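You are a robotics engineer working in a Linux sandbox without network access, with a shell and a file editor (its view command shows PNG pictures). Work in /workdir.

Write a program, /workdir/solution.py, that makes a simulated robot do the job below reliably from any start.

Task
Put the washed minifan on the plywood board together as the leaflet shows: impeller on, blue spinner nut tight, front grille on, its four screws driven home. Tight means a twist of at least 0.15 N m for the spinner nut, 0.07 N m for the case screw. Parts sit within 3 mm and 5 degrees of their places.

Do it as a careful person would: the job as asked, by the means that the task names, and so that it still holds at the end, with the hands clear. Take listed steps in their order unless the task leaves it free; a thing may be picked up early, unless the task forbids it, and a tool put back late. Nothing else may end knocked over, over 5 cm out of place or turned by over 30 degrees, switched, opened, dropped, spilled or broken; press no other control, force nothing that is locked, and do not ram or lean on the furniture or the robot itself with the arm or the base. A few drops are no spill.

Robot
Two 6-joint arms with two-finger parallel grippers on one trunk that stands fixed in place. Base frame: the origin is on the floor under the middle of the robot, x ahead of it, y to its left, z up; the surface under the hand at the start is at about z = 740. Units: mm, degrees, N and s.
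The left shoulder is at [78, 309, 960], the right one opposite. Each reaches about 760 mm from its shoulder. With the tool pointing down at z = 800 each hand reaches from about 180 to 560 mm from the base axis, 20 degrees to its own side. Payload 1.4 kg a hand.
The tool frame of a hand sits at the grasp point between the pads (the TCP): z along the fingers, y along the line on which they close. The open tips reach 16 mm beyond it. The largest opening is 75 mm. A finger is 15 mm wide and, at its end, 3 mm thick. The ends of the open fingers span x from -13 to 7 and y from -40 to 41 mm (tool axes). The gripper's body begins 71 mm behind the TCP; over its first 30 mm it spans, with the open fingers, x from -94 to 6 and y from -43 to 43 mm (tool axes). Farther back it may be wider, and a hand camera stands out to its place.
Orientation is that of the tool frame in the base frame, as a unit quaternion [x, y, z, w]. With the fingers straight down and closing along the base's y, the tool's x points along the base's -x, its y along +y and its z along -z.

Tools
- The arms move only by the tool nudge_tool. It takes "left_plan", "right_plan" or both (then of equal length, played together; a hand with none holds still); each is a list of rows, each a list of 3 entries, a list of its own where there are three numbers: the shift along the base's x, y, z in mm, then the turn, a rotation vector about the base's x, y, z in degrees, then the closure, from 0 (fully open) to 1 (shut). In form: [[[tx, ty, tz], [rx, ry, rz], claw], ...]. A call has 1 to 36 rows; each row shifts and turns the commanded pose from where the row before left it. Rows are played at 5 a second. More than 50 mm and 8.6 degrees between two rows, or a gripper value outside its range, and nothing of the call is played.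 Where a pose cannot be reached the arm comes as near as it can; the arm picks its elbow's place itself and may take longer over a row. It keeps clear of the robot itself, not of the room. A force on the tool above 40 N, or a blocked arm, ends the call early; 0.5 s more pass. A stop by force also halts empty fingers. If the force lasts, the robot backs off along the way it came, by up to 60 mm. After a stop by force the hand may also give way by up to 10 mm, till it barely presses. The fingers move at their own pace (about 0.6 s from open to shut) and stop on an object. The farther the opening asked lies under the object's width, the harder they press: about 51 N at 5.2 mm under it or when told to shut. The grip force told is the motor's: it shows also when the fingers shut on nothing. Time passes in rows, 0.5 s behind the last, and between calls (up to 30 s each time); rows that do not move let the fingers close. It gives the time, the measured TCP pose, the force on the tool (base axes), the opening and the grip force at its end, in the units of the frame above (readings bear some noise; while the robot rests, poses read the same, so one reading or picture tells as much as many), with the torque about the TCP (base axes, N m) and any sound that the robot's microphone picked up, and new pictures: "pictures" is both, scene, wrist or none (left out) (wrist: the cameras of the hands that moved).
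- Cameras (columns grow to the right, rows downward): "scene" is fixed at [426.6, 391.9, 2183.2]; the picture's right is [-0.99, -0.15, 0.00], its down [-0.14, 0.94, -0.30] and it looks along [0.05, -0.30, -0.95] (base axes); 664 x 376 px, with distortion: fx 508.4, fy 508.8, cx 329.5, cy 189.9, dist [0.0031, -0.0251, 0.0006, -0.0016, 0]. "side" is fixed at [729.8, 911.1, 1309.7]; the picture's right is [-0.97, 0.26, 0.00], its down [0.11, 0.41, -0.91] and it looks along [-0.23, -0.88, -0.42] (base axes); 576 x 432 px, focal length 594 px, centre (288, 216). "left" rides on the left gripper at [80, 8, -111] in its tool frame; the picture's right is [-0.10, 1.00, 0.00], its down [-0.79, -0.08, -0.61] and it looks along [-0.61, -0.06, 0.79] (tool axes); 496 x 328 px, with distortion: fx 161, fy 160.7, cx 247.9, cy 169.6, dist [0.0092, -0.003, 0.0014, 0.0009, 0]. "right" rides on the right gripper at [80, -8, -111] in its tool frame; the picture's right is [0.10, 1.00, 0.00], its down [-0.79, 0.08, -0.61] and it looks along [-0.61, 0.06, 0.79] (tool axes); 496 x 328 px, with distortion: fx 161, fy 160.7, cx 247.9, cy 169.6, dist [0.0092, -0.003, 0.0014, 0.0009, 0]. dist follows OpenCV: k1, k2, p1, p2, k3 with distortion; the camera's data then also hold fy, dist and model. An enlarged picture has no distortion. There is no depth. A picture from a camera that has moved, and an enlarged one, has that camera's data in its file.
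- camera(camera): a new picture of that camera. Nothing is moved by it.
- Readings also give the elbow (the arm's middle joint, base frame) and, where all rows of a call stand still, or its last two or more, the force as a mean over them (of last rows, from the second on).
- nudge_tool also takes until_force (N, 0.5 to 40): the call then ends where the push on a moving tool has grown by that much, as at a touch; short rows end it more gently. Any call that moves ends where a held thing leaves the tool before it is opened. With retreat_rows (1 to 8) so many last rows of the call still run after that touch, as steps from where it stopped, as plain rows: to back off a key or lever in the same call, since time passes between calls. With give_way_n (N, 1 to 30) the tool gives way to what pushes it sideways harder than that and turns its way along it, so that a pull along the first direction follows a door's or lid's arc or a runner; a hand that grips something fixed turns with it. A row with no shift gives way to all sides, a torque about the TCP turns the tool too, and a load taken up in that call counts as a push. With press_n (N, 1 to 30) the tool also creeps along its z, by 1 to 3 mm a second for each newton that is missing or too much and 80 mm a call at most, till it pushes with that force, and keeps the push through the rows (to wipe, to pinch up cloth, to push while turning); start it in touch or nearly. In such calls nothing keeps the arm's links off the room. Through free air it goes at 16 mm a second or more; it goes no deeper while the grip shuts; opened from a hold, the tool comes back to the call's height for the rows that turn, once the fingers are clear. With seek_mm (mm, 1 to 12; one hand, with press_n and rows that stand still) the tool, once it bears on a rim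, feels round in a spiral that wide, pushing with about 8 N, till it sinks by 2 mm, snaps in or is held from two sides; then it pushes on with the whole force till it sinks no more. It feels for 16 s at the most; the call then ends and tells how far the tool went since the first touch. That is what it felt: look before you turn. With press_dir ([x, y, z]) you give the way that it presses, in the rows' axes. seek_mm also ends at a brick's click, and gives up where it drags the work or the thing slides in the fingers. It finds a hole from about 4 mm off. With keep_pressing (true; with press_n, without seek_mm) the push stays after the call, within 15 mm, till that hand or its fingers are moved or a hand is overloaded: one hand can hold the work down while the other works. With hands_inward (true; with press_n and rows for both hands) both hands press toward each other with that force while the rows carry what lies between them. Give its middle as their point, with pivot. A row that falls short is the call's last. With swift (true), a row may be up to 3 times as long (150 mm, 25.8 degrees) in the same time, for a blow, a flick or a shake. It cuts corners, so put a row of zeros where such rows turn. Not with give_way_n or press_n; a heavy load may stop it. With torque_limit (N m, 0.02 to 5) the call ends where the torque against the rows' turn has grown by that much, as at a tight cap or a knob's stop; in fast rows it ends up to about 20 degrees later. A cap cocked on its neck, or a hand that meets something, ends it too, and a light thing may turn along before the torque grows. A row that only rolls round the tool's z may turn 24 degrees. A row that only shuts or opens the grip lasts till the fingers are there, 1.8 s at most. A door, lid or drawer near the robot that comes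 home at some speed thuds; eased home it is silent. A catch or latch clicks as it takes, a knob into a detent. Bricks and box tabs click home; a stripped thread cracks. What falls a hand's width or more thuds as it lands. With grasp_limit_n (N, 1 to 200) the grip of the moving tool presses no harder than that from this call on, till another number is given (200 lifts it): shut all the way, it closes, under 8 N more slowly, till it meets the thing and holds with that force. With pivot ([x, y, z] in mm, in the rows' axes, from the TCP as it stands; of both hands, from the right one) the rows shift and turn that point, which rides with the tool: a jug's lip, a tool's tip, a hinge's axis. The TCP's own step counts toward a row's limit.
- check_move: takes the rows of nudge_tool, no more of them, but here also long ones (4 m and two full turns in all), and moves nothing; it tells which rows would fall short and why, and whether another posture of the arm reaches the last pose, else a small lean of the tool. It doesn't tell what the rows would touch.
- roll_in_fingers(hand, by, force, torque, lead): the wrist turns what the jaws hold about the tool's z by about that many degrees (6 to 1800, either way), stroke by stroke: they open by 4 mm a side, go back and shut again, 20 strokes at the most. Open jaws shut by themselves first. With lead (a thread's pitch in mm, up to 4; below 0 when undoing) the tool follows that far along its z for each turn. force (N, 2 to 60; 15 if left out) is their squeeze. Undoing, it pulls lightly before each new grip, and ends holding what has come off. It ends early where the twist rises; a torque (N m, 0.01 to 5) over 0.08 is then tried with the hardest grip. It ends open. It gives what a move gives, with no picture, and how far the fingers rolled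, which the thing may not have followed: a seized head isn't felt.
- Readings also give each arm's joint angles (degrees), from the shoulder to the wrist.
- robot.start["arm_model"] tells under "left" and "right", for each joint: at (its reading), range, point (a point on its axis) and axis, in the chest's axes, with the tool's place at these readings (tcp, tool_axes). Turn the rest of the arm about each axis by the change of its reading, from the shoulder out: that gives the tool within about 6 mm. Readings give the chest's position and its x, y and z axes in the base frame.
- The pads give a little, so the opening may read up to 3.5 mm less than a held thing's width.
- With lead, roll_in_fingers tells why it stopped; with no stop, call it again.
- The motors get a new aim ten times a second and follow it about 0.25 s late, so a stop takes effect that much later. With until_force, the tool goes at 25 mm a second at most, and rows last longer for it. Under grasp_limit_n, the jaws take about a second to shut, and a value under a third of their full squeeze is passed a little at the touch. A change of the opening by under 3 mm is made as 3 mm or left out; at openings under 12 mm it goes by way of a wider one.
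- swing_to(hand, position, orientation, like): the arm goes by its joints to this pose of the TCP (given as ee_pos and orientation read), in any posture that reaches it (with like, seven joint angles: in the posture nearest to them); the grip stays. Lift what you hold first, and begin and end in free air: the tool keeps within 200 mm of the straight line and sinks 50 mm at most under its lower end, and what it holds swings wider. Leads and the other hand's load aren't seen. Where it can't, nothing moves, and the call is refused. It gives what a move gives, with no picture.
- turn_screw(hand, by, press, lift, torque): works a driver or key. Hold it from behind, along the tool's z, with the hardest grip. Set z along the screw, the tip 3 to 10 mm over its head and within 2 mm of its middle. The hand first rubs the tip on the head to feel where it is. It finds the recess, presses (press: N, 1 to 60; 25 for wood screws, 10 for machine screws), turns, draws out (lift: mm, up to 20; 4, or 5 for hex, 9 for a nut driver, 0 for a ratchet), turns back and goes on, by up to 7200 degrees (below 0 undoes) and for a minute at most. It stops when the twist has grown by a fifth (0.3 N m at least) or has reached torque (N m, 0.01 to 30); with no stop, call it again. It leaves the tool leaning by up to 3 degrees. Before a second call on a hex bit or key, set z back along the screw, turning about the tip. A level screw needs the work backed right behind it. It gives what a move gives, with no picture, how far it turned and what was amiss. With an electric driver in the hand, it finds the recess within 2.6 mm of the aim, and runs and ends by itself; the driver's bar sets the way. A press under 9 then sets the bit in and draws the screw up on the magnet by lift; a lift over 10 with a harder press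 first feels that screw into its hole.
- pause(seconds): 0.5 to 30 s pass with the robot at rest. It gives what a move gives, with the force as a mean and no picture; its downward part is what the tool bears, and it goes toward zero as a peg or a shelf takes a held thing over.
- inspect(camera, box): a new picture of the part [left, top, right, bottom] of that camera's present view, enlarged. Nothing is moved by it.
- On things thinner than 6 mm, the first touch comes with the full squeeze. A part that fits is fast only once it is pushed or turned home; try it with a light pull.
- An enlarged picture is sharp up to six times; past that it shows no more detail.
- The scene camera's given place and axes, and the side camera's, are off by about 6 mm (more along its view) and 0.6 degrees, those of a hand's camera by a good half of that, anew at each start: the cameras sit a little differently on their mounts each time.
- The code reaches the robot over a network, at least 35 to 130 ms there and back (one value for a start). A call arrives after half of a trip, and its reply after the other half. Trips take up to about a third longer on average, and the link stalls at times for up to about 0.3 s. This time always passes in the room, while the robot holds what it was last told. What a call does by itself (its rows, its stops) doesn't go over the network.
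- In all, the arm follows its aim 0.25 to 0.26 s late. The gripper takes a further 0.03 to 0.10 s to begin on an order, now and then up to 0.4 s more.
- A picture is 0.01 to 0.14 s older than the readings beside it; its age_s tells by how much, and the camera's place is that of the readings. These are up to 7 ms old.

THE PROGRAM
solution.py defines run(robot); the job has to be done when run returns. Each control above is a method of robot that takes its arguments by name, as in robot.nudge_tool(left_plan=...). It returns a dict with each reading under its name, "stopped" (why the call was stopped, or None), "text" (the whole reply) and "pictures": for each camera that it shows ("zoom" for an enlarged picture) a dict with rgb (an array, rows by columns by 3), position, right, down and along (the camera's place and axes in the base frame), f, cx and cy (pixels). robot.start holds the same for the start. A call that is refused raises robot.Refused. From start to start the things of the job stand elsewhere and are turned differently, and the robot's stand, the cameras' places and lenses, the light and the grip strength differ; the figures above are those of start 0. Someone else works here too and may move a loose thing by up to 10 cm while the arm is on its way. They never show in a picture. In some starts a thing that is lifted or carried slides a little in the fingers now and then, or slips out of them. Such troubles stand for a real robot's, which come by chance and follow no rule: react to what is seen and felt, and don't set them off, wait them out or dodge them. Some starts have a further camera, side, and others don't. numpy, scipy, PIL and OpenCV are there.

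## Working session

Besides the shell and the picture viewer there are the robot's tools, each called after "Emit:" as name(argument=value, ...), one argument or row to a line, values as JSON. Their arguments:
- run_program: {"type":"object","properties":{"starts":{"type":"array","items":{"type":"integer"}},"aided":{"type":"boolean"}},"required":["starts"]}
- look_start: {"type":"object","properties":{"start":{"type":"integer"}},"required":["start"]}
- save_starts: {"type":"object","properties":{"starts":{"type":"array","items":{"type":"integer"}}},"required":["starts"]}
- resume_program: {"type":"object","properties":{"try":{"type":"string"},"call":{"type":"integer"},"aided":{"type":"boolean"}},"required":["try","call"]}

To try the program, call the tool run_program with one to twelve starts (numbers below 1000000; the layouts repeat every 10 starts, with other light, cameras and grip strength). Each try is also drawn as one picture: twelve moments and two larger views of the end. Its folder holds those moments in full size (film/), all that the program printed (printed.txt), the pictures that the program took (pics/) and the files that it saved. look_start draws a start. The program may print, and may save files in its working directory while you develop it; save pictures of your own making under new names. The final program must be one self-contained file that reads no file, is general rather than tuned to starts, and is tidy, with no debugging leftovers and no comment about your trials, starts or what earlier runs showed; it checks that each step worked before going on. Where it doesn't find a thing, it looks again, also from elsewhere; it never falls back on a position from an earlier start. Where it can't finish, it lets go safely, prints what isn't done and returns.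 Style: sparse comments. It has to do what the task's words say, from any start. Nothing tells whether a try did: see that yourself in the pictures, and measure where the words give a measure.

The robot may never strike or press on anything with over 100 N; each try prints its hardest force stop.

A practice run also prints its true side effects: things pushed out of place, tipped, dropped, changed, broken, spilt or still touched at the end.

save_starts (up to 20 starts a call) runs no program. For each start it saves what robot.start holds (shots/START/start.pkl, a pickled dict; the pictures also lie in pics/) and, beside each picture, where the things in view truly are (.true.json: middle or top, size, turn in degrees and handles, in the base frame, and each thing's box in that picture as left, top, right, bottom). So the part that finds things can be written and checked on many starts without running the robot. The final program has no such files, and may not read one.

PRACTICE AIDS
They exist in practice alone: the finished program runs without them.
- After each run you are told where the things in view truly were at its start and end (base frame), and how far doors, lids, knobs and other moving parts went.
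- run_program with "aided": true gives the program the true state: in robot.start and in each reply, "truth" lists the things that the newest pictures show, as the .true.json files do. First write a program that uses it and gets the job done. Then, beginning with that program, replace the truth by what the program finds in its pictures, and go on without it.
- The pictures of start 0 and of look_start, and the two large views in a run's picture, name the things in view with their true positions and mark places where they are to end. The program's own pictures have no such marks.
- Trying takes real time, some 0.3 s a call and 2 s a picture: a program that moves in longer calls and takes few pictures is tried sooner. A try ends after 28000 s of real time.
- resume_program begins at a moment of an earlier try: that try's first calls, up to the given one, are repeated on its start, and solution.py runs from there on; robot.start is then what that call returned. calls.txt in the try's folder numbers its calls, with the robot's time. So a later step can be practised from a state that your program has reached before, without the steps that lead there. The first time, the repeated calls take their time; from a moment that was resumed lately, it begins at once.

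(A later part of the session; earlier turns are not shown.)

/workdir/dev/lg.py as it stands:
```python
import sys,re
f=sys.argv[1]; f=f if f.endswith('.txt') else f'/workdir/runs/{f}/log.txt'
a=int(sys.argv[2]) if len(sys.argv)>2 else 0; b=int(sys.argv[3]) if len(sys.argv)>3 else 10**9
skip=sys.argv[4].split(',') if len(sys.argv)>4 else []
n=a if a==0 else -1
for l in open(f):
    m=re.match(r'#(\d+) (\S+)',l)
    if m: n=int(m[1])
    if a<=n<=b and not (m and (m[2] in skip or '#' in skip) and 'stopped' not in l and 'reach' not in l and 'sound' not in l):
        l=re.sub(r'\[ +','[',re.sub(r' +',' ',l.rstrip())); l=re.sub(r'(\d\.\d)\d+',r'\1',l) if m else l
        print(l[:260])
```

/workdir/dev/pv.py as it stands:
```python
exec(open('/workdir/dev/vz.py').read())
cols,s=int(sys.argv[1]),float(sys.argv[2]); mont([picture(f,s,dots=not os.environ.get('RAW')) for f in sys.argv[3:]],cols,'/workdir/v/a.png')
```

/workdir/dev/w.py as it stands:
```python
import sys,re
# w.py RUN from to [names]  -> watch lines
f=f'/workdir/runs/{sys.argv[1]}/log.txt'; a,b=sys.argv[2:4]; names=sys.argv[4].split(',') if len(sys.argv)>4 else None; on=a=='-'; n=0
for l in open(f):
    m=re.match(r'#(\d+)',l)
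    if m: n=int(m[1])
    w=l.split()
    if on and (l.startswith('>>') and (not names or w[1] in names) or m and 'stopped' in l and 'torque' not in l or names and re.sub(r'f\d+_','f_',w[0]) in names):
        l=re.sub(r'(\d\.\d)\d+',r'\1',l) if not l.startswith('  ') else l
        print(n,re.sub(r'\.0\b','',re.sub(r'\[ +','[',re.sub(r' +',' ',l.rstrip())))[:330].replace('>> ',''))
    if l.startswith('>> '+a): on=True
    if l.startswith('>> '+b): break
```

```bash
cd /workdir && python3 dev/lg.py 033_start1 217 224 | cut -c1-200; echo; python3 dev/lg.py 033_start10 382 386| cut -c1-200; echo; python3 dev/lg.py 033_start2 383 387| cut -c1-200; echo; python3 dev/lg.py 033_start8 898 903| cut -c1-200
```

```text
#217 settle t338.1 l at [-247.9 -5.0 -43.1] err [-0.4 -0.3 -0.3] [0.2 0.3 -0.1] F [-3.3 2. 1.3] M [0.0, 0.0, -0.0] gap 66.8 0.0
 f042_grille score 0.76 n 224 off [-1.39 -1.01 -1.39 0.06 -0.05 -0.13] 0.1s
#219 take t340.2 l at [-248.0 -5.2 -43.6] err [-0.4 -0.1 -0.8] [0.0 0.3 -0.2] F [0. -0.9 -0.4] M [-0.0, -0.0, 0.0] gap 40.6 33.0
#220 take t342.0 l at [-245.6 -8.0 -25.3 ] err [-3.4 0.7 -6.7] [0.4 1.3 0. ] F [-5.4 1.2 -1.2] M [-0.0, -0.0, 0.0] gap 40.6 33.3
>> take t342 grille True 40.6 [19.12 0.06 30.67]
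#221 travel t345.1 l at [-210.8 -2.7 81.8] err [0. 0. 0.] [-0. -0. -0.] F [-1.1 0. -0.3] M [0.0, 0.0, -0.0] gap 0.0 42.7 stopped in row 6 (left hand): the held thing left the tool; the commanded pose 
>> in_hand grille False [19.12 0.06 30.67] [-0.69 -0. -0.72]
>> set_on t345 grille False [-215.02 2.8 46.37] tilt 0.8425838434925222
#222 release t345.9 l at [-210.7 -2.4 82.5] err [0.1 -0.3 1.7] [0.0 -0.0 -0.1] F [-1.7 1.1 0.7] M [0.0, 0.0, -0.0] gap 0.0 42.8
#223 release t347.1 l at [-211.5 -2.2 82.0] err [0.8 0.1 1.2] [-0. -0. -0.] F [1.7 -0.8 1.7] M [0.0, -0.0, 0.0] gap 65.8 0.0
#224 release t349.2 l at [-208.4 -5.0 126.1] err [0.6 -0.4 1.1] [-0.0 -0.1 0.1 ] F [-2.2 0.2 0.7] M [0.0, 0.0, 0.0] gap 65.8 0.1
>> lay t349 grille

#383 take t528.1 r at [224.9 -79.3 -46.5] err [-0.0 0.3 -0.3] [-0.2 -0.1 -0.1] F [0.6 -0.1 0.1] M [0.0, -0.0, 0.0] gap 8.0 38.7
#384 take t529.7 r at [224.7 -78.6 -21.9] err [0. 0. 0.] [0. -0. -0.] F [-0.4 -0.9 0.5] M [-0.0, 0.0, 0.0] gap 0.0 39.2 stopped in row 5 (right hand): the held thing left the tool; the commanded pose 
#385 take t530.7 r at [224.8 -78.7 -22.0] err [-0.1 0. -0.1] [0. -0. -0.] F [0.4 0.3 0.9] M [-0.0, -0.0, 0.0] gap 22.1 0.0
>> take t531 screw False 22.1 None

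#384 take t553.3 r at [313.0 28.8 -72.6] err [0.9 1.8 1.4] [0.7 0.0 0.0] F [-2.9 -1. 8. ] M [0.0, 0.0, 0.0] gap 32.5 59.2
#385 take t555.1 r at [317.3 26.8 -58.9] err [-1.0 -4.9 -10.9] [-2.4 0.6 -0.1] F [2.4 -0.7 -1.9] M [-0.0, -0.0, -0.0] gap 32.3 58.7
>> take t555 screwdriver True 32.3 [141.8 -1.32 70.51]
#386 travel t557.2 r at [296.9 27.8 26.9] err [0. 0. 0.] [0. -0. 0.] F [0.3 -0.1 0.4] M [0.0, 0.0, -0.0] gap 0.0 45.2 stopped in row 5 (right hand): the held thing left the tool; the commanded pose is
>> aim FAILED the screwdriver's tip is not to be seen over the screw
#387 travel t558.6 l at [-490.0 -64.8 169.4] err [-0.2 0.0 -0.0] [0.1 -0.0 0.0] F [-0.5 -0.5 -0.1] M [0.0, -0.0, 0.0] gap 75.0 0.0

#898 take t1263.5 r at [313.3 77.1 -69.5] err [0.0 -0.1 4.9] [-0.3 0.1 0.2] F [2.2 2.4 9.6] M [0.2, 0.1, -0.1] gap 57.5 0.0 stops so far: 2, the hardest at 58 N
 f469_screwdriver score 0.65 n 80 off [-0.2 -0.88 0.38 -0.28 -0.01 0.01] 0.1s
#900 take t1265.5 r at [315.9 75.4 -69.7] err [-2.9 -0.5 4.8] [-0.4 0.8 0.3] F [-0.4 4. 7.7] M [-0.0, -0.1, 0.1] gap 33.0 31.1 stops so far: 2, the hardest at 58 N
#901 take t1267.3 r at [314.8 75.0 -45.4] err [0.6 0.9 -0.7] [0.2 -0.1 -0.0] F [0.2 0.2 -1.4] M [-0.0, 0.0, 0.0] gap 33.0 31.0 stops so far: 2, the hardest at 58 N
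>> take t1267 screwdriver True 33.0 [-150.92 0.06 -37.61]
#902 travel t1273.9 r at [332.5 -50.5 -22.7] err [0. 0. 0.] [0. -0. 0.] F [-0.3 0.2 0.5] M [0.0, 0.0, -0.0] gap 0.0 41.3 stopped in row 27 (right hand): the held thing left the tool; the commanded pos
#903 release t1274.7 r at [332.7 -50.2 -23.4] err [0.1 -0.3 0.2] [-0. -0. -0.] F [0. -0.3 -0.1] M [0.0, 0.0, 0.0] gap 0.0 41.4 stops so far: 2, the hardest at 58 N
```

```bash
cd /workdir && python3 dev/lg.py 034_start10 190 275 travel,settle | cut -c1-150; ls runs/034_start10/g*
```

```text
 f053_screw_in_holder score 0.47 n 95 off [1.15 -1.29 0.09 -0.14 0.15 0. ] 0.1s
>> take t245 screw False 21.6 None
 f055_screw score 0.40 n 51 off [-0.71 -4.21 -1.68 -12.4 -0.01 1.83] 0.1s
 f056_screw score 0.55 n 53 off [1.88 1.41 4.69 -17.27 0.02 2.53] 0.1s
 f057_screw score 0.26 n 66 off [2.73 -2.33 -0.39 -0.06 0.3 -0. ] 0.1s
>> search t250 screw [325.05 -121.13 756.65] on board [156.92 -85.23 -84.39] 61.08010757655694 [('case scre', [([326.0, -122.0, 757.0], -5.0, 80), ([6
 f058_screw score 0.18 n 53 off [-1.15 0.19 3.51 -0.23 0.01 0.03] 0.1s
>> take t254 screw False 20.4 None
 f060_screw score 0.30 n 53 off [0.59 -6.05 -0.69 -9.22 -0.01 1.36] 0.1s
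 f061_screw score 0.47 n 51 off [0.49 -9.26 -1.93 -12.54 -0.06 1.86] 0.1s
 f062_screw score 0.29 n 68 off [-1.7 3.95 -1.58 0.26 -0.33 0. ] 0.1s
 f063_screw score 0.27 n 53 off [-0.17 1.22 1.39 13.5 0.02 -1.98] 0.1s
 f064_screw score 0.19 n 53 off [-0.13 -2.13 -0.66 -5.09 0.02 0.75] 0.1s
 f065_screw score 0.36 n 68 off [-4.68 1.4 -1.08 0.5 0.02 -0. ] 0.1s
 f067_screw score 0.24 n 53 off [0.74 -15.45 -6.38 -7.06 -0.03 1.05] 0.1s
 f068_screw score 0.40 n 51 off [-2.27 -5.87 -7.83 -23.13 0.02 3.4 ] 0.1s
 f069_screw score 0.30 n 68 off [6.38 -2.24 -0.85 0.12 -0.18 -0. ] 0.1s
 f071_screw score 0.48 n 53 off [0.82 7.19 6.83 -0.72 0.03 0.1 ] 0.1s
 f072_screw score 0.63 n 51 off [-2.6 -6.05 -3.62 -3.05 0.02 0.45] 0.1s
 f073_screw score 0.32 n 68 off [0.86 6.5 -1.52 -0.02 -0.5 0. ] 0.1s
>> search t273 screw [348.6 -127.45 759.84] on board [144.23 -64.41 -81.17] -153.51264257395738 [('case scre', [([326.0, -122.0, 757.0], -5.0, 80), ([
 f074_screw score 0.48 n 72 off [1.75 -1.61 -3.89 0.09 -0.46 -0.01] 0.1s
#235 take t279.1 r at [151.5 -68.9 -69.1] err [-0.4 0.3 1.5] [0.3 -0.5 0.2] F [-1.2 1.1 5.3] M [0.0, 0.0, 0.0] gap 19.7 0.0
 f075_screw score 0.22 n 58 off [-0.63 0.43 0.25 -0.01 -0.01 -0. ] 0.0s
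#238 take t281.2 r at [147.1 -68.0 -69.2] err [3.3 2.7 1.4] [0.4 -0.3 -0.1] F [-2.1 -1.2 7.4] M [0.0, 0.0, -0.0] gap 7.6 37.7
#239 take t283.0 r at [149.5 -69.0 -46.5 ] err [-2.3 -1.0 -2.1] [-0.4 0.7 -0.0] F [0.4 -0.5 -1. ] M [0.0, -0.0, 0.0] gap 7.6 37.9
>> take t283 screw True 7.6 [-6.06 0.03 23.25]
 f076_screw score 0.82 n 36 off [0.78 -0.21 0.05 0.25 0.48 0. ] 0.0s
>> in_hand screw True [-5.47 0.24 23.77] [0.72 0. -0.69]
#243 lay t291.9 r at [231.5 23.5 -63.3] err [-3.2 12.2 8.1] [4.3 0.6 0. ] F [-2.7 0.7 13.5] M [-0.0, -0.0, 0.0] gap 7.6 38.0
#244 release t292.8 r at [229.4 20.1 -62.9] err [-0.9 3.9 1.4 ] [1.1 -0.1 0.1] F [-1.6 0.3 2.4] M [0.0, -0.0, 0.0] gap 7.6 37.8
#245 release t293.7 r at [230.3 21.5 -63.5] err [-0.5 2.3 0.8 ] [0.6 -0.1 0.1] F [-1.5 0.8 0.1] M [0.0, 0.0, 0.0] gap 19.5 0.1
#246 release t295.5 r at [230.3 20.1 -18. ] err [-0.9 0.7 0.5] [0.1 0.0 0.0] F [1.9 0.8 -1.5] M [0.0, -0.0, -0.0] gap 19.5 0.3
>> lay t296 screw
 f079_screw score 0.39 n 53 off [-0.93 1.08 -2.07 0.62 -0.03 -0.09] 0.1s
 f080_screw score 0.44 n 51 off [-0.63 3.95 -4.44 18.23 -0.01 -2.68] 0.1s
 f081_screw score 0.31 n 68 off [-0.28 1.69 -0.61 -0.11 0.1 0. ] 0.1s
 f082_screw score 0.25 n 53 off [-0.98 0.52 -0.9 0.77 -0.1 -0.11] 0.1s
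 f083_screw score 0.25 n 84 off [-0.5 -3.33 -1.36 -15.74 -0.04 2.32] 0.1s
 f084_screw score 0.16 n 88 off [-1.27 7.41 -1.02 -0.2 0.01 0. ] 0.1s
 f087_screw score 0.39 n 53 off [0.56 -5.08 -3.92 16.41 0.02 -2.4 ] 0.1s
 f088_screw score 0.27 n 84 off [-2.56 9.03 -7.12 -0.96 -0.04 0.14] 0.1s
 f089_screw score 0.22 n 84 off [1.04 10.12 -0.44 0.05 0.03 0. ] 0.1s
 f091_screw score 0.39 n 53 off [-0.87 2.61 -1.84 -7.37 -0.05 1.08] 0.1s
 f092_screw score 0.27 n 64 off [-3.49 -6.57 -4.92 -9.45 0.08 1.39] 0.1s
 f093_screw score 0.24 n 51 off [-1.66 2.38 -2.42 -0.04 -0.03 0. ] 0.1s
>> search FAILED the screw was not found
>> put_screws FAILED the screw was not found
runs/034_start10/g001_-30.pkl
runs/034_start10/g008_-70.pkl
runs/034_start10/g020_-67.pkl
runs/034_start10/g054_-83.pkl
runs/034_start10/g059_-83.pkl
runs/034_start10/g066_-83.pkl
runs/034_start10/g070_-83.pkl
runs/034_start10/g077_-83.pkl
runs/034_start10/g078_-83.pkl
runs/034_start10/g085_-83.pkl
runs/034_start10/g086_-83.pkl
runs/034_start10/g090_-83.pkl
runs/034_start10/g094_-83.pkl
```

```bash
cd /workdir && R=runs/034_start10; python3 dev/pv.py 4 0.9 $R/g054*.pkl $R/f056*.pkl $R/f058*.pkl $R/f061*.pkl $R/f072*.pkl $R/f074*.pkl $R/f075*.pkl $R/g077*.pkl $R/g078*.pkl $R/f080*.pkl $R/f083*.pkl $R/f087*.pkl
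```

```text
(no output)
```

View /workdir/v/a.png

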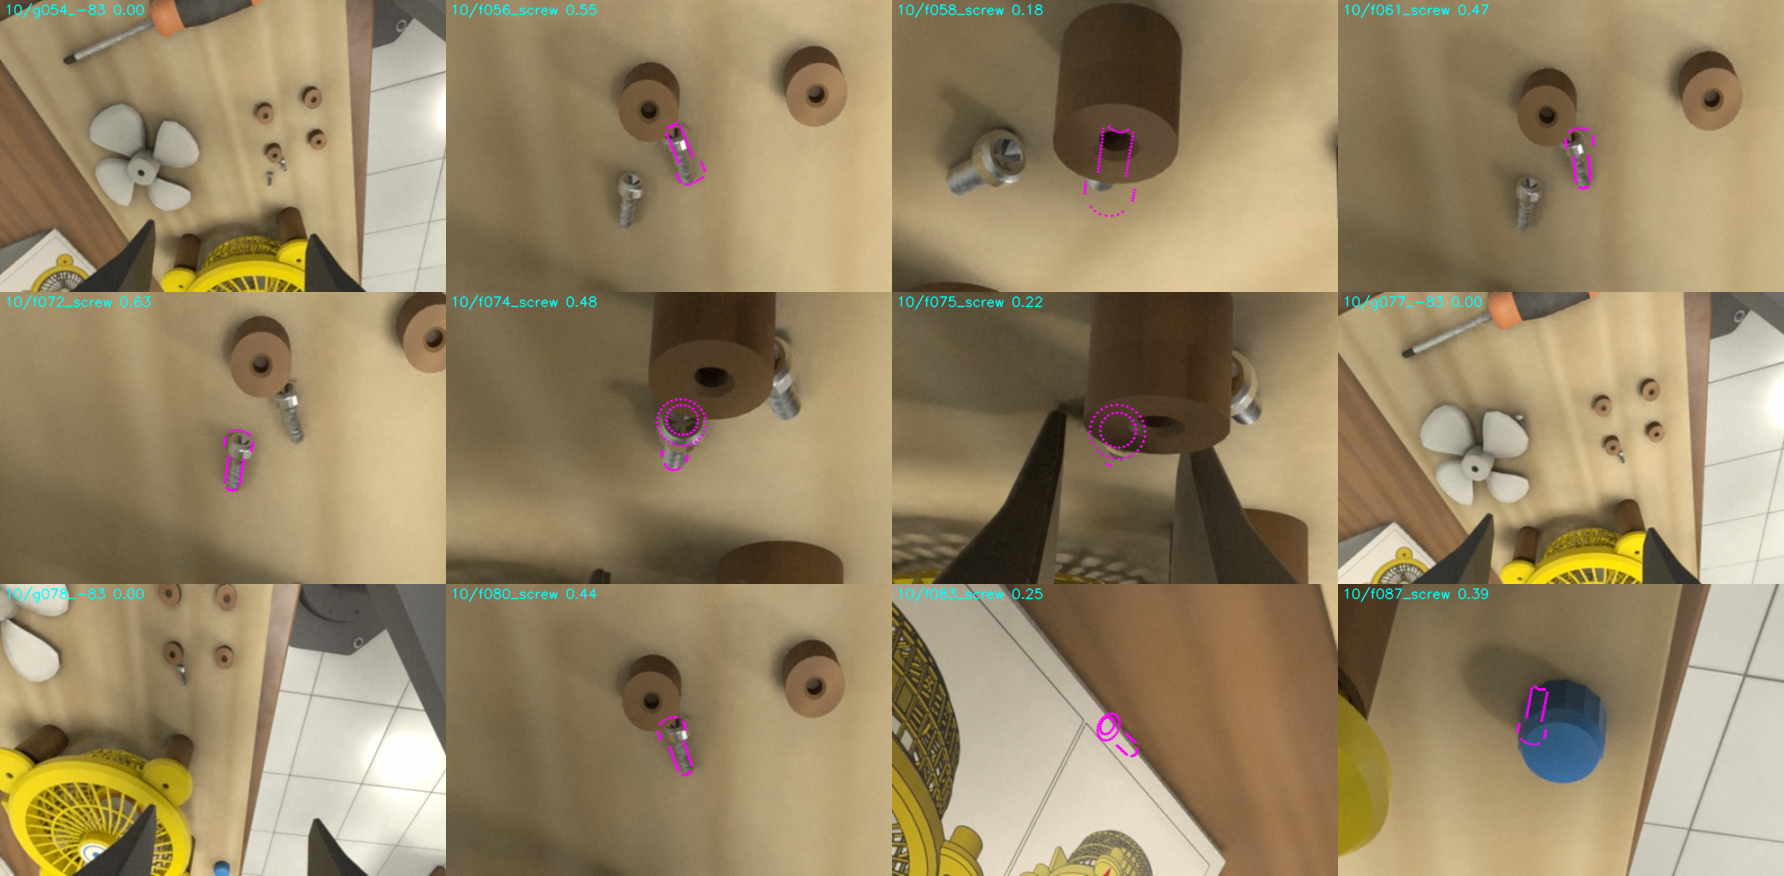

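```bash
cd /workdir && for s in 2 4 9; do echo == $s; python3 dev/w.py 034_start$s put_screws drive_screws drive_screw,aim,strokes,draw_tight | cut -c1-170; done
```

```text
== 2
296 aim t352 [76.1 -76.1] top 13.1 spot 14.3 [19.6 -14.1 19.2] tilt 5.4 [148.7 0.5 51.6] [([415, -90, 846], -60, 0)]
327 strokes t406 False
333 aim t406 [76.1 -76.1] top 13.2 spot 13.6 [-6. 1 15.4] tilt 2.2 [142.2 2.5 57.2] [([415, -90, 845], -11, 0)]
350 strokes t437 False
356 aim t437 [76.1 -76.1] top 12.4 spot 13.2 [-4.8 0.1 11.9] tilt 3.3 [137.7 2.7 63.6] [([414, -91, 845], 169, 0)]
419 strokes t534 False
425 aim t534 [76.1 -76.1] top 11.6 spot 11.8 [-2.4 3 12.3 ] tilt 2.6 [134.8 2 70.2] [([414, -91, 844], 171, 0)]
436 strokes t556 False
442 aim t556 [76.1 -76.1] top 11.7 spot 11.6 [-5.3 1.2 11.5 ] tilt 3.8 [128.9 2.1 77.6] [([414, -91, 843], 80, 0)]
497 strokes t646 False
503 aim t646 [76.1 -76.1] top 10.7 spot 10.2 [-0.3 0.6 11.4] tilt 2 [126.2 -0.3 81.9 ] [([414, -91, 842], 80, 0)]
528 draw_tight t684 False -48 0.2 [-2.1 -4.8 -2.8 ]
534 draw_tight t693 True 14 0.3 [2 -3.4 -2.8]
535 strokes t694 True
541 aim t694 [76.1 -76.1] top 9.6 spot 10 [0.1 1.3 12.2] tilt 0.5 [126.6 0.2 82.5] [([414, -91, 842], -132, 0)]
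544 drive_screw t708 [76.1 -76.1 0. ] [([414, -91, 842], -132, 0)]
556 aim t716 [-76.1 76.1] top 15.3 spot 14.3 [14.5 -16.2 6.2 ] tilt 0.7 [129.5 -1.2 79.5] [([539, 84, 846], -64, 0)]
567 strokes t735 False
568 drive_screw t739 [-76.1 76.1 0. ] [([539, 84, 846], -64, 0)]
575 aim t743 [-76.1 -76.1] top 13.4 spot 14.3 [-6.3 -0.4 17.2 ] tilt 0.5 [127.8 -0.1 82.9] [([389, 59, 846], -53, 0)]
594 strokes t776 False
595 drive_screw t779 [-76.1 -76.1 0. ] [([389, 59, 846], -123, 0)]
602 aim t782 [76.1 76.1] top 14.3 spot 14.3 [-2 -1.4 17.3] tilt 0.4 [126.9 -0.6 82.6] [([564, -66, 846], -65, 0)]
621 strokes t816 False
622 drive_screw t820 [76.1 76.1 0. ] [([564, -66, 846], -146, 0)]
== 4
371 #371 take t338 r at [329.3 -52.5 -68.8 ] err [0. 0. 0.] [-0. 0. 0.] F [-0.4 -2. 11.1] M [0.1, -0.2, -0] gap 42.3 0 stopped in row 1 (right hand): the force on the too
431 aim t401 [76.1 -76.1] top 15 spot 14.3 [14.5 14.5 16.2] tilt 5.5 [146.7 -3.8 54.8] [([372, 5, 846], 177, 0)]
446 strokes t430 False
447 drive_screw t433 [76.1 -76.1 0. ] [([372, 4, 846], 97, 0)]
454 aim t437 [-76.1 76.1] top 14.2 spot 14.3 [2.9 -2.6 17.2] tilt 0.7 [146.5 -0 53.1] [([587, 0, 846], -166, 0)]
507 strokes t522 False
513 aim t522 [-76.1 76.1] top 13.2 spot 12.9 [-0.3 -0 11.6] tilt 0.8 [146.3 -1.6 54.1 ] [([587, 0, 845], -92, 0)]
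568 strokes t609 False
574 aim t609 [-76.1 76.1] top 11.9 spot 11.5 [0.6 2.5 11.8] tilt 0.6 [146.3 -1.6 56.4 ] [([587, 0, 843], -92, 0)]
631 strokes t697 False
637 aim t697 [-76.1 76.1] top 10.9 spot 10.1 [0.5 2.1 12.9] tilt 0.2 [146.6 0.1 56.7] [([587, 0, 842], -93, 0)]
655 draw_tight t728 True -7.6 0.3 [2.1 -0.2 -4.9]
656 strokes t730 True
662 aim t730 [-76.1 76.1] top 10.9 spot 10 [1.2 0.8 11] tilt 0.2 [147.7 -0.9 55.5] [([587, -1, 842], 123, 0)]
665 drive_screw t743 [-76.1 76.1 0. ] [([587, -1, 842], 123, 0)]
672 aim t746 [-76.1 -76.1] top 15.3 spot 14.3 [0.9 -2.4 15.9] tilt 0.7 [147.6 1.4 56.6] [([482, 109, 846], -137, 0)]
689 strokes t776 False
690 drive_screw t779 [-76.1 -76.1 0. ] [([482, 109, 846], 152, 0)]
697 aim t782 [76.1 76.1] top 13.5 spot 14.3 [-2.7 -2.4 17.5] tilt 0.3 [147.4 0.2 58.8] [([477, -106, 846], -167, 0)]
712 strokes t812 False
713 drive_screw t816 [76.1 76.1 0. ] [([477, -106, 846], 130, 0)]
== 9
308 aim t350 [76.1 -76.1] top 12.4 spot 14.3 [46.6 -9.7 20.7] tilt 13.5 [156 -2.4 27.5] [([430, -146, 846], -106, 0)]
327 strokes t385 False
328 drive_screw t389 [76.1 -76.1 0. ] [([430, -146, 846], 161, 0)]
335 aim t393 [-76.1 76.1] top 15.4 spot 14.3 [-2.1 -0 18.2] tilt 0.9 [156.3 -2.4 27.5] [([605, -23, 846], -79, 0)]
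350 strokes t422 False
351 drive_screw t426 [-76.1 76.1 0. ] [([606, -23, 846], -143, 0)]
358 aim t429 [-76.1 -76.1] top 14.9 spot 14.3 [2.9 1.5 18.9] tilt 0.5 [156.3 -0.6 26] [([456, 4, 846], -79, 0)]
375 strokes t459 False
376 drive_screw t462 [-76.1 -76.1 0. ] [([456, 4, 846], -133, 0)]
383 aim t466 [76.1 76.1] top 13.7 spot 14.3 [-3.2 0.6 19.5] tilt 0.7 [155.8 0.2 28.9] [([579, -173, 846], -91, 0)]
419 aim FAILED the screwdriver's tip is not to be seen over the hole
454 aim t589 [76.1 76.1] top 14.2 spot 14.3 [24.9 -9.6 14.7] tilt 6.4 [152.1 -0.7 52.1] [([579, -173, 846], -91, 0)]
466 strokes t615 False
472 aim t615 [76.1 76.1] top 14.1 spot 14.1 [-4.2 -1.4 12.5] tilt 0.8 [151.2 0.6 53.4] [([579, -173, 846], -149, 0)]
527 strokes t702 False
533 aim t702 [76.1 76.1] top 12.9 spot 12.7 [-0.8 -0.2 11.9] tilt 1.3 [150.8 0 54.4] [([579, -172, 844], -111, 0)]
588 strokes t789 False
594 aim t789 [76.1 76.1] top 12 spot 11.3 [1.1 1.1 10.5] tilt 0.8 [151.2 -0 56.5] [([579, -173, 843], -112, 0)]
648 draw_tight t875 False -48 0 [0.2 -3.4 -4.4]
649 strokes t877 False
655 aim t877 [76.1 76.1] top 11.1 spot 10 [0.3 0.7 10.7] tilt 1.4 [150.8 -0.4 60.5 ] [([579, -172, 842], -118, 0)]
665 draw_tight t896 True 12.1 0.3 [2.2 -2.8 -5.7]
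666 strokes t898 True
676 aim t898 [76.1 76.1] top 10.4 spot 10 [0.3 0.1 12.1] tilt 1.2 [150.8 -0.8 60.1] [([579, -172, 842], -147, 0)]
679 drive_screw t914 [76.1 76.1 0. ] [([579, -172, 842], -147, 0)]
```

```bash
cd /workdir && python3 dev/lg.py 034_start8 527 640 '#' | grep -v "f[0-9]*_\|sight_tip" | cut -c1-150 | sed 's/>> //' | head -90
```

```text
strokes t635 False
correct 1.99 [0.55 2.19 9.68] [149.09 -1.61 49.31] [-0.95 -0. -0.32]
aim t635 [-76.1 76.1] top 12.24 spot 11.50 [0.55 2.19 9.68] tilt 0.3 [149.09 -1.61 49.31] [([594.0, -20.0, 843.0], -99.0, 0)]
correct 0.29 [0.95 -0.45 3.95] [149.06 -1.37 49.47] [-0.95 -0. -0.32]
land t648 [2.2 2.96 -4.21] 9.5 0.0
turn 16 [4.66 1.08 -4.7 ] leads [-2.44 -1.34 -2.21 -2.69] tip -0.30 tw 0.0 7.5 31.5 53.6
turn -14 [4.69 -1.69 -4.7 ] leads [-2.52 -1.42 -2.21 -2.69] tip -0.00 tw 0.05 7.7 31.5 54.0
turn -44 [4.07 -3.12 -4.22] leads [-2.8 -1.42 -2.21 -2.69] tip 0.06 tw 0.01 7.8 31.5 53.8
correct 0.58 [-0.19 -0.27 5.28] [149.04 -0.84 49.7 ] [-0.95 -0. -0.32]
land t658 [2.11 3.08 -4.25] 10.3 -0.07
turn 16 [3.73 -0.14 -4.27] leads [-2.51 -1.12 -1.92 -2.95] tip -0.21 tw 0.03 7.3 31.5 54.2
turn -14 [4.08 -1.58 -4.37] leads [-2.3 -0.91 -1.92 -2.95] tip -0.10 tw 0.02 8.7 31.5 53.7
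turn -44 [3.67 -3.11 -4.29] leads [-2.63 -0.91 -1.92 -2.95] tip 0.08 tw 0.03 7.8 31.5 54.2
correct 3.27 [-4.08 -1.49 4.84] [148.11 -2.63 52.27] [-0.95 -0. -0.32]
correct 1.64 [-1.06 -1.16 4.16] [147.7 -2.1 53.77] [-0.95 -0. -0.32]
correct 0.62 [0.26 -0.28 4.11] [147.63 -1.6 54.14] [-0.95 -0. -0.32]
land t671 [3.81 3.82 -6.1 ] 5.4 -0.06
strokes t673 False
correct 2.85 [-1.65 1.3 14.77] [144.8 -1.82 54.4 ] [-0.94 0. -0.35]
aim t673 [-76.1 76.1] top 11.62 spot 11.15 [-1.65 1.3 14.77] tilt 2.3 [144.8 -1.82 54.4 ] [([594.0, -20.0, 843.0], 75.0, 0)]
correct 1.20 [0.4 -2.84 5.19] [144.49 -1.32 55.44] [-0.94 0. -0.35]
correct 0.84 [-0.23 -1.06 4.18] [144.36 -0.69 55.99] [-0.94 0. -0.35]
land t688 [1.95 2.43 -3.48] 8.7 -0.07
turn 16 [2.71 -0.75 -4.12] leads [-2.37 -0.66 -1.66 -2.43] tip 0.06 tw 0.05 8.7 31.2 53.4
turn -14 [3.51 -0.82 -3.92] leads [-2.4 -0.69 -1.66 -2.43] tip -0.02 tw 0.03 9.8 31.2 53.6
turn -44 [2.73 -2.96 -3.41] leads [-2.89 -0.69 -1.66 -2.43] tip 0.13 tw 0.03 9.4 31.2 54.0
correct 0.68 [0.89 -0.14 4.93] [144.29 -0.12 56.35] [-0.94 0. -0.35]
land t697 [1.46 1.49 -3.33] 8.7 -0.02
turn 16 [2.83 -0.01 -4.3 ] leads [-2.85 -0.65 -1.62 -2.37] tip -0.02 tw 0.05 9.1 31.2 53.9
turn -14 [3.2 -1.41 -4.84] leads [-2.76 -0.56 -1.62 -2.37] tip -0.06 tw 0.06 9.0 31.2 53.5
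turn -44 [2.21 -3.29 -3.64] leads [-2.76 -0.56 -1.62 -2.37] tip -0.03 tw 0.0 7.7 31.2 54.4
correct 5.47 [-6.02 -1.31 5.53] [142.46 -2.01 61.14] [-0.94 0. -0.35]
strokes t706 False
correct 4.09 [-3.45 -3.68 11.74] [140.01 0.03 63.72] [-0.91 0. -0.41]
aim t706 [-76.1 76.1] top 11.74 spot 10.80 [-3.45 -3.68 11.74] tilt 3.6 [140.01 0.03 63.72] [([594.0, -20.0, 843.0], -103.0, 0)]
correct 1.12 [1.63 -0.08 5.8 ] [140.07 -1.02 63.31] [-0.91 0. -0.41]
correct 0.75 [1.17 1.7 6.64] [140.3 -1.38 62.69] [-0.91 0. -0.41]
correct 0.51 [-0.17 0.73 4.78] [140.14 -1.12 63.11] [-0.91 0. -0.41]
land t724 [2.59 2.74 -4.64] 6.8 -0.03
turn 15 [3.52 -0.52 -4.68] leads [-2.58 -0.38 -1.44 -2.01] tip 0.03 tw 0.03 9.3 31.2 53.9
turn -14 [4.41 -1.09 -4.67] leads [-2.36 -0.16 -1.44 -2.01] tip -0.11 tw 0.05 7.5 31.2 53.6
turn -44 [3.44 -4.27 -4.19] leads [-2.22 -0.16 -1.44 -2.01] tip -0.08 tw 0.02 7.5 31.2 54.1
correct 0.59 [0.53 -0.05 4.22] [140.35 -1.28 62.58] [-0.91 0. -0.41]
land t733 [2.2 1.67 -3.87] 8.8 0.04
turn 16 [3.53 -0.67 -4.28] leads [-2.7 -0.64 -1.93 -1.97] tip 0.15 tw 0.06 11.0 31.2 53.8
turn -14 [4.03 -1.27 -4.55] leads [-2.8 -0.74 -1.93 -1.97] tip 0.00 tw 0.06 8.6 31.2 53.4
turn -44 [3.33 -4.51 -3.97] leads [-2.19 -0.74 -1.93 -1.97] tip -0.23 tw 0.04 5.4 31.2 53.9
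correct 0.14 [0.25 0.18 3.61] [140.3 -1.27 62.71] [-0.91 0. -0.41]
land t742 [2.07 2.49 -3.88] 8.2 -0.05
turn 16 [3.48 -0.46 -3.99] leads [-1.85 -0.4 -1.59 -1.84] tip -0.10 tw 0.04 8.6 31.2 53.8
turn -14 [4.04 -1.32 -4.61] leads [-1.98 -0.53 -1.59 -1.84] tip 0.01 tw 0.01 8.5 31.2 54.0
turn -44 [3.32 -3.69 -4.09] leads [-2.08 -0.53 -1.59 -1.84] tip 0.00 tw 0.03 7.6 31.2 54.1
correct 0.17 [-0.18 0.15 4.95] [140.36 -1.29 62.55] [-0.91 0. -0.41]
land t752 [1.95 2.37 -3.5 ] 10.7 0.03
turn 15 [3.43 -1.02 -4.02] leads [-2.35 -0.8 -1.86 -2.12] tip -0.04 tw 0.05 9.3 31.2 54.0
turn -14 [4.56 -1.42 -4.51] leads [-2.3 -0.75 -1.86 -2.12] tip -0.05 tw 0.01 7.9 31.2 53.9
turn -44 [3.44 -4.29 -3.85] leads [-2.38 -0.75 -1.86 -2.12] tip -0.00 tw 0.07 7.8 31.2 53.8
correct 0.41 [0.58 -1.36 4.4 ] [140.3 -0.95 62.77] [-0.91 0. -0.41]
correct 0.19 [-0.76 -0.04 5.7 ] [140.23 -1.05 62.92] [-0.91 0. -0.41]
land t763 [1.78 2.06 -4.47] 7.7 -0.01
turn 16 [2.73 -0.51 -4.18] leads [-2.13 -0.51 -1.62 -1.82] tip -0.01 tw 0.02 8.8 31.2 54.2
turn -14 [3.8 -1.07 -4.66] leads [-2.3 -0.68 -1.62 -1.82] tip 0.03 tw 0.06 8.8 31.2 53.7
turn -43 [3.07 -3.6 -3.88] leads [-1.87 -0.68 -1.62 -1.82] tip -0.17 tw 0.21 7.6 31.2 54.0
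turn -43 [2.98 -3.39 -3.88] leads [-2.09 -0.68 -1.62 -1.82] tip 0.04 tw 0.03 8.8 31.2 54.0
turn -48 [4.16 -2.96 -3.24] leads [-1.8 -0.68 -1.62 -1.82] tip -0.13 tw 0.12 7.4 31.2 54.5
draw_tight t769 False -47.908599466703265 0.12 [4.16 -2.96 -3.24]
correct 0.62 [1.07 -0.19 4.28] [140.43 -1.28 62.38] [-0.91 0. -0.41]
land t774 [1.98 2.28 -3.56] 10.1 0.0
turn 17 [3.73 0.21 -4.33] leads [-1.69 -0.57 -1.51 -2.14] tip -0.17 tw 0.41 8.0 31.2 53.4
turn 17 [3.59 1.07 -4.34] leads [-1.27 -0.15 -1.09 -2.14] tip -0.17 tw 0.07 7.3 31.2 53.5
turn 13 [3.09 -0.9 -4.28] leads [-1.73 -0.61 -1.55 -2.14] tip 0.12 tw 0.29 10.4 31.2 53.6
turn 8 [3.16 -1.38 -4.4 ] leads [-2.24 -1.12 -2.06 -2.14] tip 0.14 tw 0.35 9.8 31.2 53.8
draw_tight t779 True 8.30562696461456 0.35 [3.16 -1.38 -4.4 ]
strokes t781 True
correct 2.60 [0.9 2.61 12.26] [141.81 -1.82 60.24] [-0.92 -0. -0.4 ]
aim t781 [-76.1 76.1] top 10.99 spot 10.00 [0.9 2.61 12.26] tilt 0.5 [141.81 -1.82 60.24] [([593.0, -20.0, 842.0], 130.0, 0)]
```

```bash
cd /workdir && grep -h -i -o "sound[^|]*" runs/03[34]*/log.txt | sort | uniq -c | sort -rn | head; python3 dev/lg.py 034_start9 383 420 | cut -c1-170 | sed 's/>> //' | grep -v "_grille\|settle"
```

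```text
#383 travel t476.9 l at [-233.6 65.5 180.6 ] err [1.8 1.4 0.4] [-0.4 0.3 0.5] F [-5.8 1.5 -1.1] M [0.0, -0.0, 0.0] gap 74.9 0.0
 f164_driver_tip score 0.64 n 66 off [2.62 -1.31 -0.63 -0.01 -0.21 0. ] 0.2s
 f165_head_on_ear score 0.65 n 80 off [-0.11 0.43 -0.08 -0.02 -0.13 -0. ] 0.1s
sight_tip (array([-0.15, 0.44, -0.08]), array([-1.77, 1.76, -0.56])) [([579.0, -173.0, 846.0], -91.0, 0)]
correct 3.36 [-3.25 0.69 19.58] [155.83 0.23 28.91] [-0.98 0. -0.18]
aim t466 [76.1 76.1] top 13.74 spot 14.30 [-3.25 0.69 19.58] tilt 0.7 [155.83 0.23 28.91] [([579.0, -173.0, 846.0], -91.0, 0)]
#386 travel t481.9 l at [-490.4 -294.9 171.5] err [0.4 -0.4 1.6] [0.0 -0.3 -0.2] F [-0.2 -0.9 -0.6] M [0.0, -0.0, 0.0] gap 74.9 0.1
#387 travel t489.6 r at [288.0 43.0 -51.6] err [1.4 1.7 4.2 ] [-0.1 0.0 0.6] F [0. -1.2 1.4] M [0.1, -0.0, 0.0] gap 31.5 52.5
 f166_screwdriver score 0.64 n 74 off [-0.74 -1.06 0.19 -0.38 0.86 -0.04] 0.1s
in_hand screwdriver True [155.77 -0.83 28.14] [-0.99 0.01 -0.17]
#393 lay t494.7 r at [290.1 41.6 -73.4] err [-0.4 -0.3 8.8] [-0.1 0.6 -0.0] F [-4.6 1.6 25.5] M [-0.2, -0.0, -0.0] gap 31.5 52.7
#394 release t495.5 r at [290.1 41.7 -71.6] err [0.1 -0. 2.8] [-0.3 0.1 0.1 ] F [-2.8 2.5 13. ] M [-0.0, -0.1, 0.0] gap 31.5 52.6
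#395 release t496.4 r at [287.4 31.6 -70.9] err [-9.4 4.3 3.6] [0.6 2.1 1.1] F [-4.1 1.4 18.9] M [-0.2, -0.4, -0.0] gap 57.8 0.1
#396 release t498.4 r at [301.6 25.3 -37.4] err [-8.5 -13.2 -11.0] [-5.1 2.4 -0.0] F [3.6 -1.4 -2.5] M [0.0, -0.0, 0.0] gap 58.5 0.1
lay t498 screwdriver
#398 travel t504.5 r at [203.4 -65.5 158.7] err [1.1 -1.7 -0.2] [-0.0 -0.4 -0.5] F [1.2 -0.6 1.3] M [-0.0, -0.0, 0.0] gap 74.9 0.1
#401 travel t507.0 r at [283.8 37.4 77.9] err [-0.1 -1.0 0.7] [-0.2 -0.0 0.4] F [3.5 0. 0.7] M [-0.0, 0.0, 0.0] gap 74.9 0.0
 f168_screwdriver score 0.37 n 140 off [0.53 0.24 -0.64 -1.86 0.05 0.07] 0.1s
 f169_screwdriver score 0.71 n 138 off [0.13 -18.08 -0.47 -4.39 0.13 0.18] 0.1s
search t507 screwdriver [540.11 -328.68 764.19] on board [236.28 64.74 -75.93] -122.68084011671868 [('cross scr', [([537.0, -324.0, 786.0], 61.0, 14)])]
#404 travel t513.3 r at [287.1 43.1 -35.6] err [0.9 0.2 0.2 ] [-0.0 -0.0 0.0] F [-0.8 -0.3 0.2] M [-0.0, 0.0, 0.0] gap 58.1 0.1
 f170_screwdriver score 0.71 n 119 off [4.68 -10.66 2.93 -3.31 0.18 0.1 ] 0.1s
#406 take t515.4 r at [287.5 39.8 -69.4] err [0.4 2.0 6.3] [1.1 -0.5 -0.1] F [-2.7 -0.8 6.5] M [-0.0, 0.0, 0.0] gap 58.1 0.0
 f171_screwdriver score 0.75 n 110 off [1.69 -0.89 -1.46 -0.13 0.06 0.01] 0.1s
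 f172_screwdriver score 0.74 n 110 off [0.17 -0.06 0.03 -0.06 0.08 0. ] 0.1s
#410 take t517.4 r at [286.7 40.5 -70.7] err [1.2 2.7 4.9] [1.4 -0.6 0.0] F [-4.4 -3.3 11.9] M [-0.1, 0.0, -0.0] gap 31.5 52.9
#411 take t519.4 r at [289.3 39.4 -54.5] err [-1.5 -2.4 -8.5] [-1.2 0.6 -0.1] F [3.4 -1.6 -1.9] M [-0.0, 0.0, 0.0] gap 31.5 53.2
take t519 screwdriver True 31.5 [140.99 -0.93 71.51]
#413 travel t528.3 r at [84.3 71.6 188.4] err [-0.5 1.1 -1.6 ] [-0.5 1.0 -0.4] F [-0.4 0.3 -1.5] M [0.0, 0.0, 0.0] gap 31.5 52.8
#415 travel t534.0 l at [4.1 -198.4 146.7] err [-1.5 -2.7 -2. ] [0.0 0.1 -0.2] F [-0.1 -3.1 0.6] M [-0.0, 0.0, 0.0] gap 74.9 0.0
 f174_driver_tip score 0.54 n 61 off [-3.27 3.02 -4.53 -0.08 2.56 0. ] 0.1s
 f175_driver_tip score 0.45 n 60 off [-1.58 -0.55 -0.19 -0.89 2.23 0. ] 0.7s
 f176_head_on_ear score 0.52 n 80 off [0.03 -0.2 -0.47 0.2 0.03 -0. ] 0.1s
sight_tip None [([579.0, -173.0, 846.0], -91.0, 0)]
#419 travel t537.4 l at [-38.5 -142.3 212.4] err [1.9 1.7 0.1] [-0.0 -0.1 0.3] F [-0.3 -0.3 -0.5] M [0.0, 0.0, 0.0] gap 74.9 0.0
 f178_driver_tip score 0.00 n 60 off [0. 0. 0. -0. -0. -0.] 0.1s
 f179_driver_tip score 0.37 n 62 off [-43.97 -6.55 0.99 -1.76 11.55 0. ] 0.8s
 f180_head_on_ear score 0.69 n 80 off [-0.47 0.31 0.05 0.1 -0.05 0. ] 0.1s
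sight_tip None [([579.0, -173.0, 846.0], -91.0, 0)]
aim FAILED the screwdriver's tip is not to be seen over the hole
```

```bash
cd /workdir && R=runs/034_start9; python3 dev/pv.py 4 0.9 $R/f164*.pkl $R/f174*.pkl $R/f175*.pkl $R/f179*.pkl; grep -h "driver_tip score" runs/034*/log.txt | awk '{print $3}' | sort -n | awk '{a[NR]=$1} END{print NR, a[1],a[int(NR*.02)],a[int(NR*.05)],a[int(NR*.1)],a[int(NR*.5)]}';  grep -h "head_on_ear score" runs/034_start[2489]/log.txt | awk '{print $3}' | sort -n | awk '{a[NR]=$1} END{print NR, a[1],a[int(NR*.02)],a[int(NR*.05)],a[int(NR*.1)],a[int(NR*.5)]}'
```

```text
262 0.00 0.37 0.59 0.64 0.70
317 0.46 0.51 0.53 0.58 0.70
```

View /workdir/v/a.png

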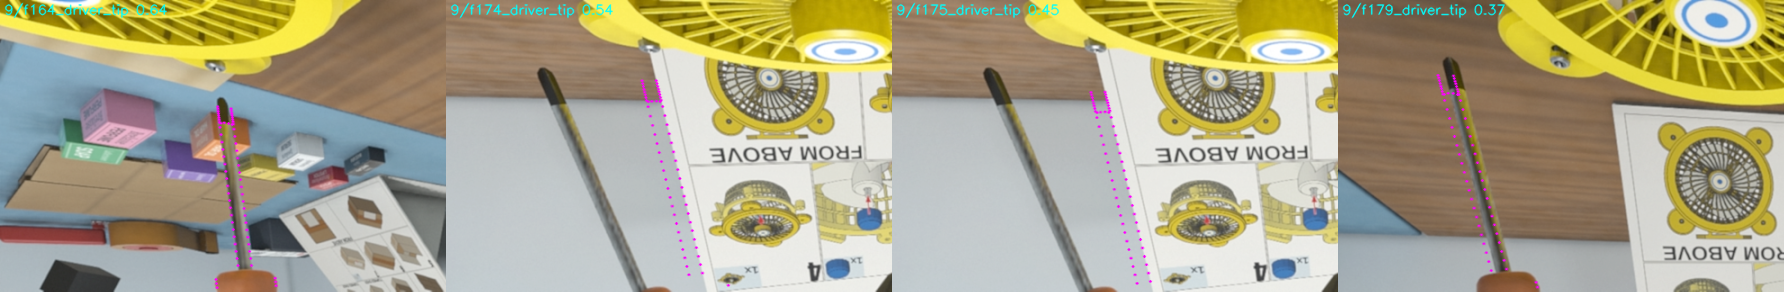

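```bash
cd /workdir && grep -l "fall short" runs/*/log.txt runs/*/printed.txt | head; grep -h "fall short" runs/*/log.txt runs/*/printed.txt | cut -c1-420 | shuf -n 8 --random-source=dev/hooks.py; cat dev/e31.py | head -30; grep -n "check_move" -A8 dev/mock.py | head -30
```

```text
runs/008_start0/log.txt
runs/010_start7/log.txt
runs/032_start10/log.txt
runs/032_start11/log.txt
runs/003_start0/printed.txt
1200 300 0 left hand would fall short: row 1, 2, 3, 4, 5, 6, 7, 8, 9, 1 ... (row 1: joint 4 at its end (1 is at the shoulder); short by 91.0 mm and 16.0 degrees; no clear posture reaches
1200 400 60 left hand would fall short: row 27, 28, 29, 30, 31 (row 27:  ... (row 27: joint 4 at its end (1 is at the shoulder); short by 12.0 mm and 0.0 degrees; no clear posture reaches
900 -100 30 left hand would fall short: row 1, 2, 3, 4, 5, 6, 7, 8, 9, 1 ... (row 1: the arm would meet the other arm; short by 185.0 mm and 24.0 degrees; no clear posture reaches the las
900 100 0 left hand would fall short: row 19, 20, 21, 22, 23, 24, 25,  ... (row 19: the arm would meet the robot's body; short by 6.0 mm and 0.0 degrees; no clear posture reaches the la
1100 -100 0 left hand would fall short: row 1, 2, 3, 4, 5, 6, 7, 8, 9, 1 ... (row 1: the arm would meet the other arm; short by 106.0 mm and 17.0 degrees; no clear posture reaches the las
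800 100 60 left hand would fall short: row 15, 16, 17, 18, 19, 20, 21,  ... (row 15: the arm would meet the robot's body; short by 12.0 mm and 0.0 degrees; no clear posture reaches the l
1200 200 60 left hand would fall short: row 27, 28, 29, 30, 31 (row 27:  ... (row 27: joint 4 at its end (1 is at the shoulder); short by 11.0 mm and 0.0 degrees; no clear posture reaches
-100 770 [  68.88 -166.3    -0.  ] right hand would fall short: row 3 (row 3: the arm would meet the robot's body; short by 96.0 mm and 0.0 degrees; no clear posture reaches the last pose from here)
DROPS = {}
_travel = Hand.travel
def _dtravel(s, goal, height=80, gap=None):
    if s.robot.last.get('time', 0) > LIMIT[0]: LIMIT[0] += 200; raise Failed('time')
    if s.load and DROPS.get(s.load.part.name):
        k = DROPS[s.load.part.name].pop(0)
        if k is not None:
            r = s.route(goal, height); s.move(*r[:max(int(len(r) * k), 1)]); s.move(gap=s.load.part.opening, rest=2); s.move(gap=0, rest=3)
            snap(s, 'drop_%d' % s.robot.n, None, 0); log('>> DROPPED', s.load.part.name, at(inv(s.board), s.pose[:3, 3]), tr(TRUE[s.load.part.name]))
            return 'left the tool'
    return _travel(s, goal, height, gap)
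Hand.travel = _dtravel
_ground = Ground.__init__
def _kground(s, shot, frame, z, *a):
    _ground(s, shot, frame, z, *a); _n[0] += 1; keep(shot, 'g%03d_%d' % (_n[0], z))
Ground.__init__ = _kground
LIMIT = [1150]
def run(robot):
    global put_impeller, put_nut, drive_screws
    robot = Spy(robot); n = which(robot); log('START', n)
    full = Drive.run_down
    def short(s):
        if norm(s.hole - HOLES[n % 4]) < 1: return full(s)
        s.hand.travel(s.goal(18, 45), -RIM_HEIGHT); s.aim(); s.strokes(2)
    Drive.run_down = short
    if n == 10: DROPS.update({'impeller': [0.1], 'spinner nut': [0.1], 'grille': [0.05], 'screw': [0.1, None, 0.25, None, None, None]})
    if n == 13:
        DROPS.update({'screw': [0.1, 0.2, 0.25]}); put_impeller = lambda h: h.park(); put_nut = calibrate
    _run(robot)
34:    def check_move(w,**k):
35-        (name,rows),=k.items(); s=name[:-5]; T=w.T[s]; assert 1<=len(rows)<=36
36-        if sum(norm(r[0]) for r in rows)>4000 or sum(norm(r[1]) for r in rows)>720: raise Refused('long')
37-        for a,b,c in rows:
38-            T=pose(T[:3,3]+a,rot(b)@T[:3,:3])
39-            if w.short(s,T): return w.reply(text='fall short')
40-        return w.reply()
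41-    def say(w,*a):
42-        if w.v: print('  t%.0f'%w.t,*a)
```

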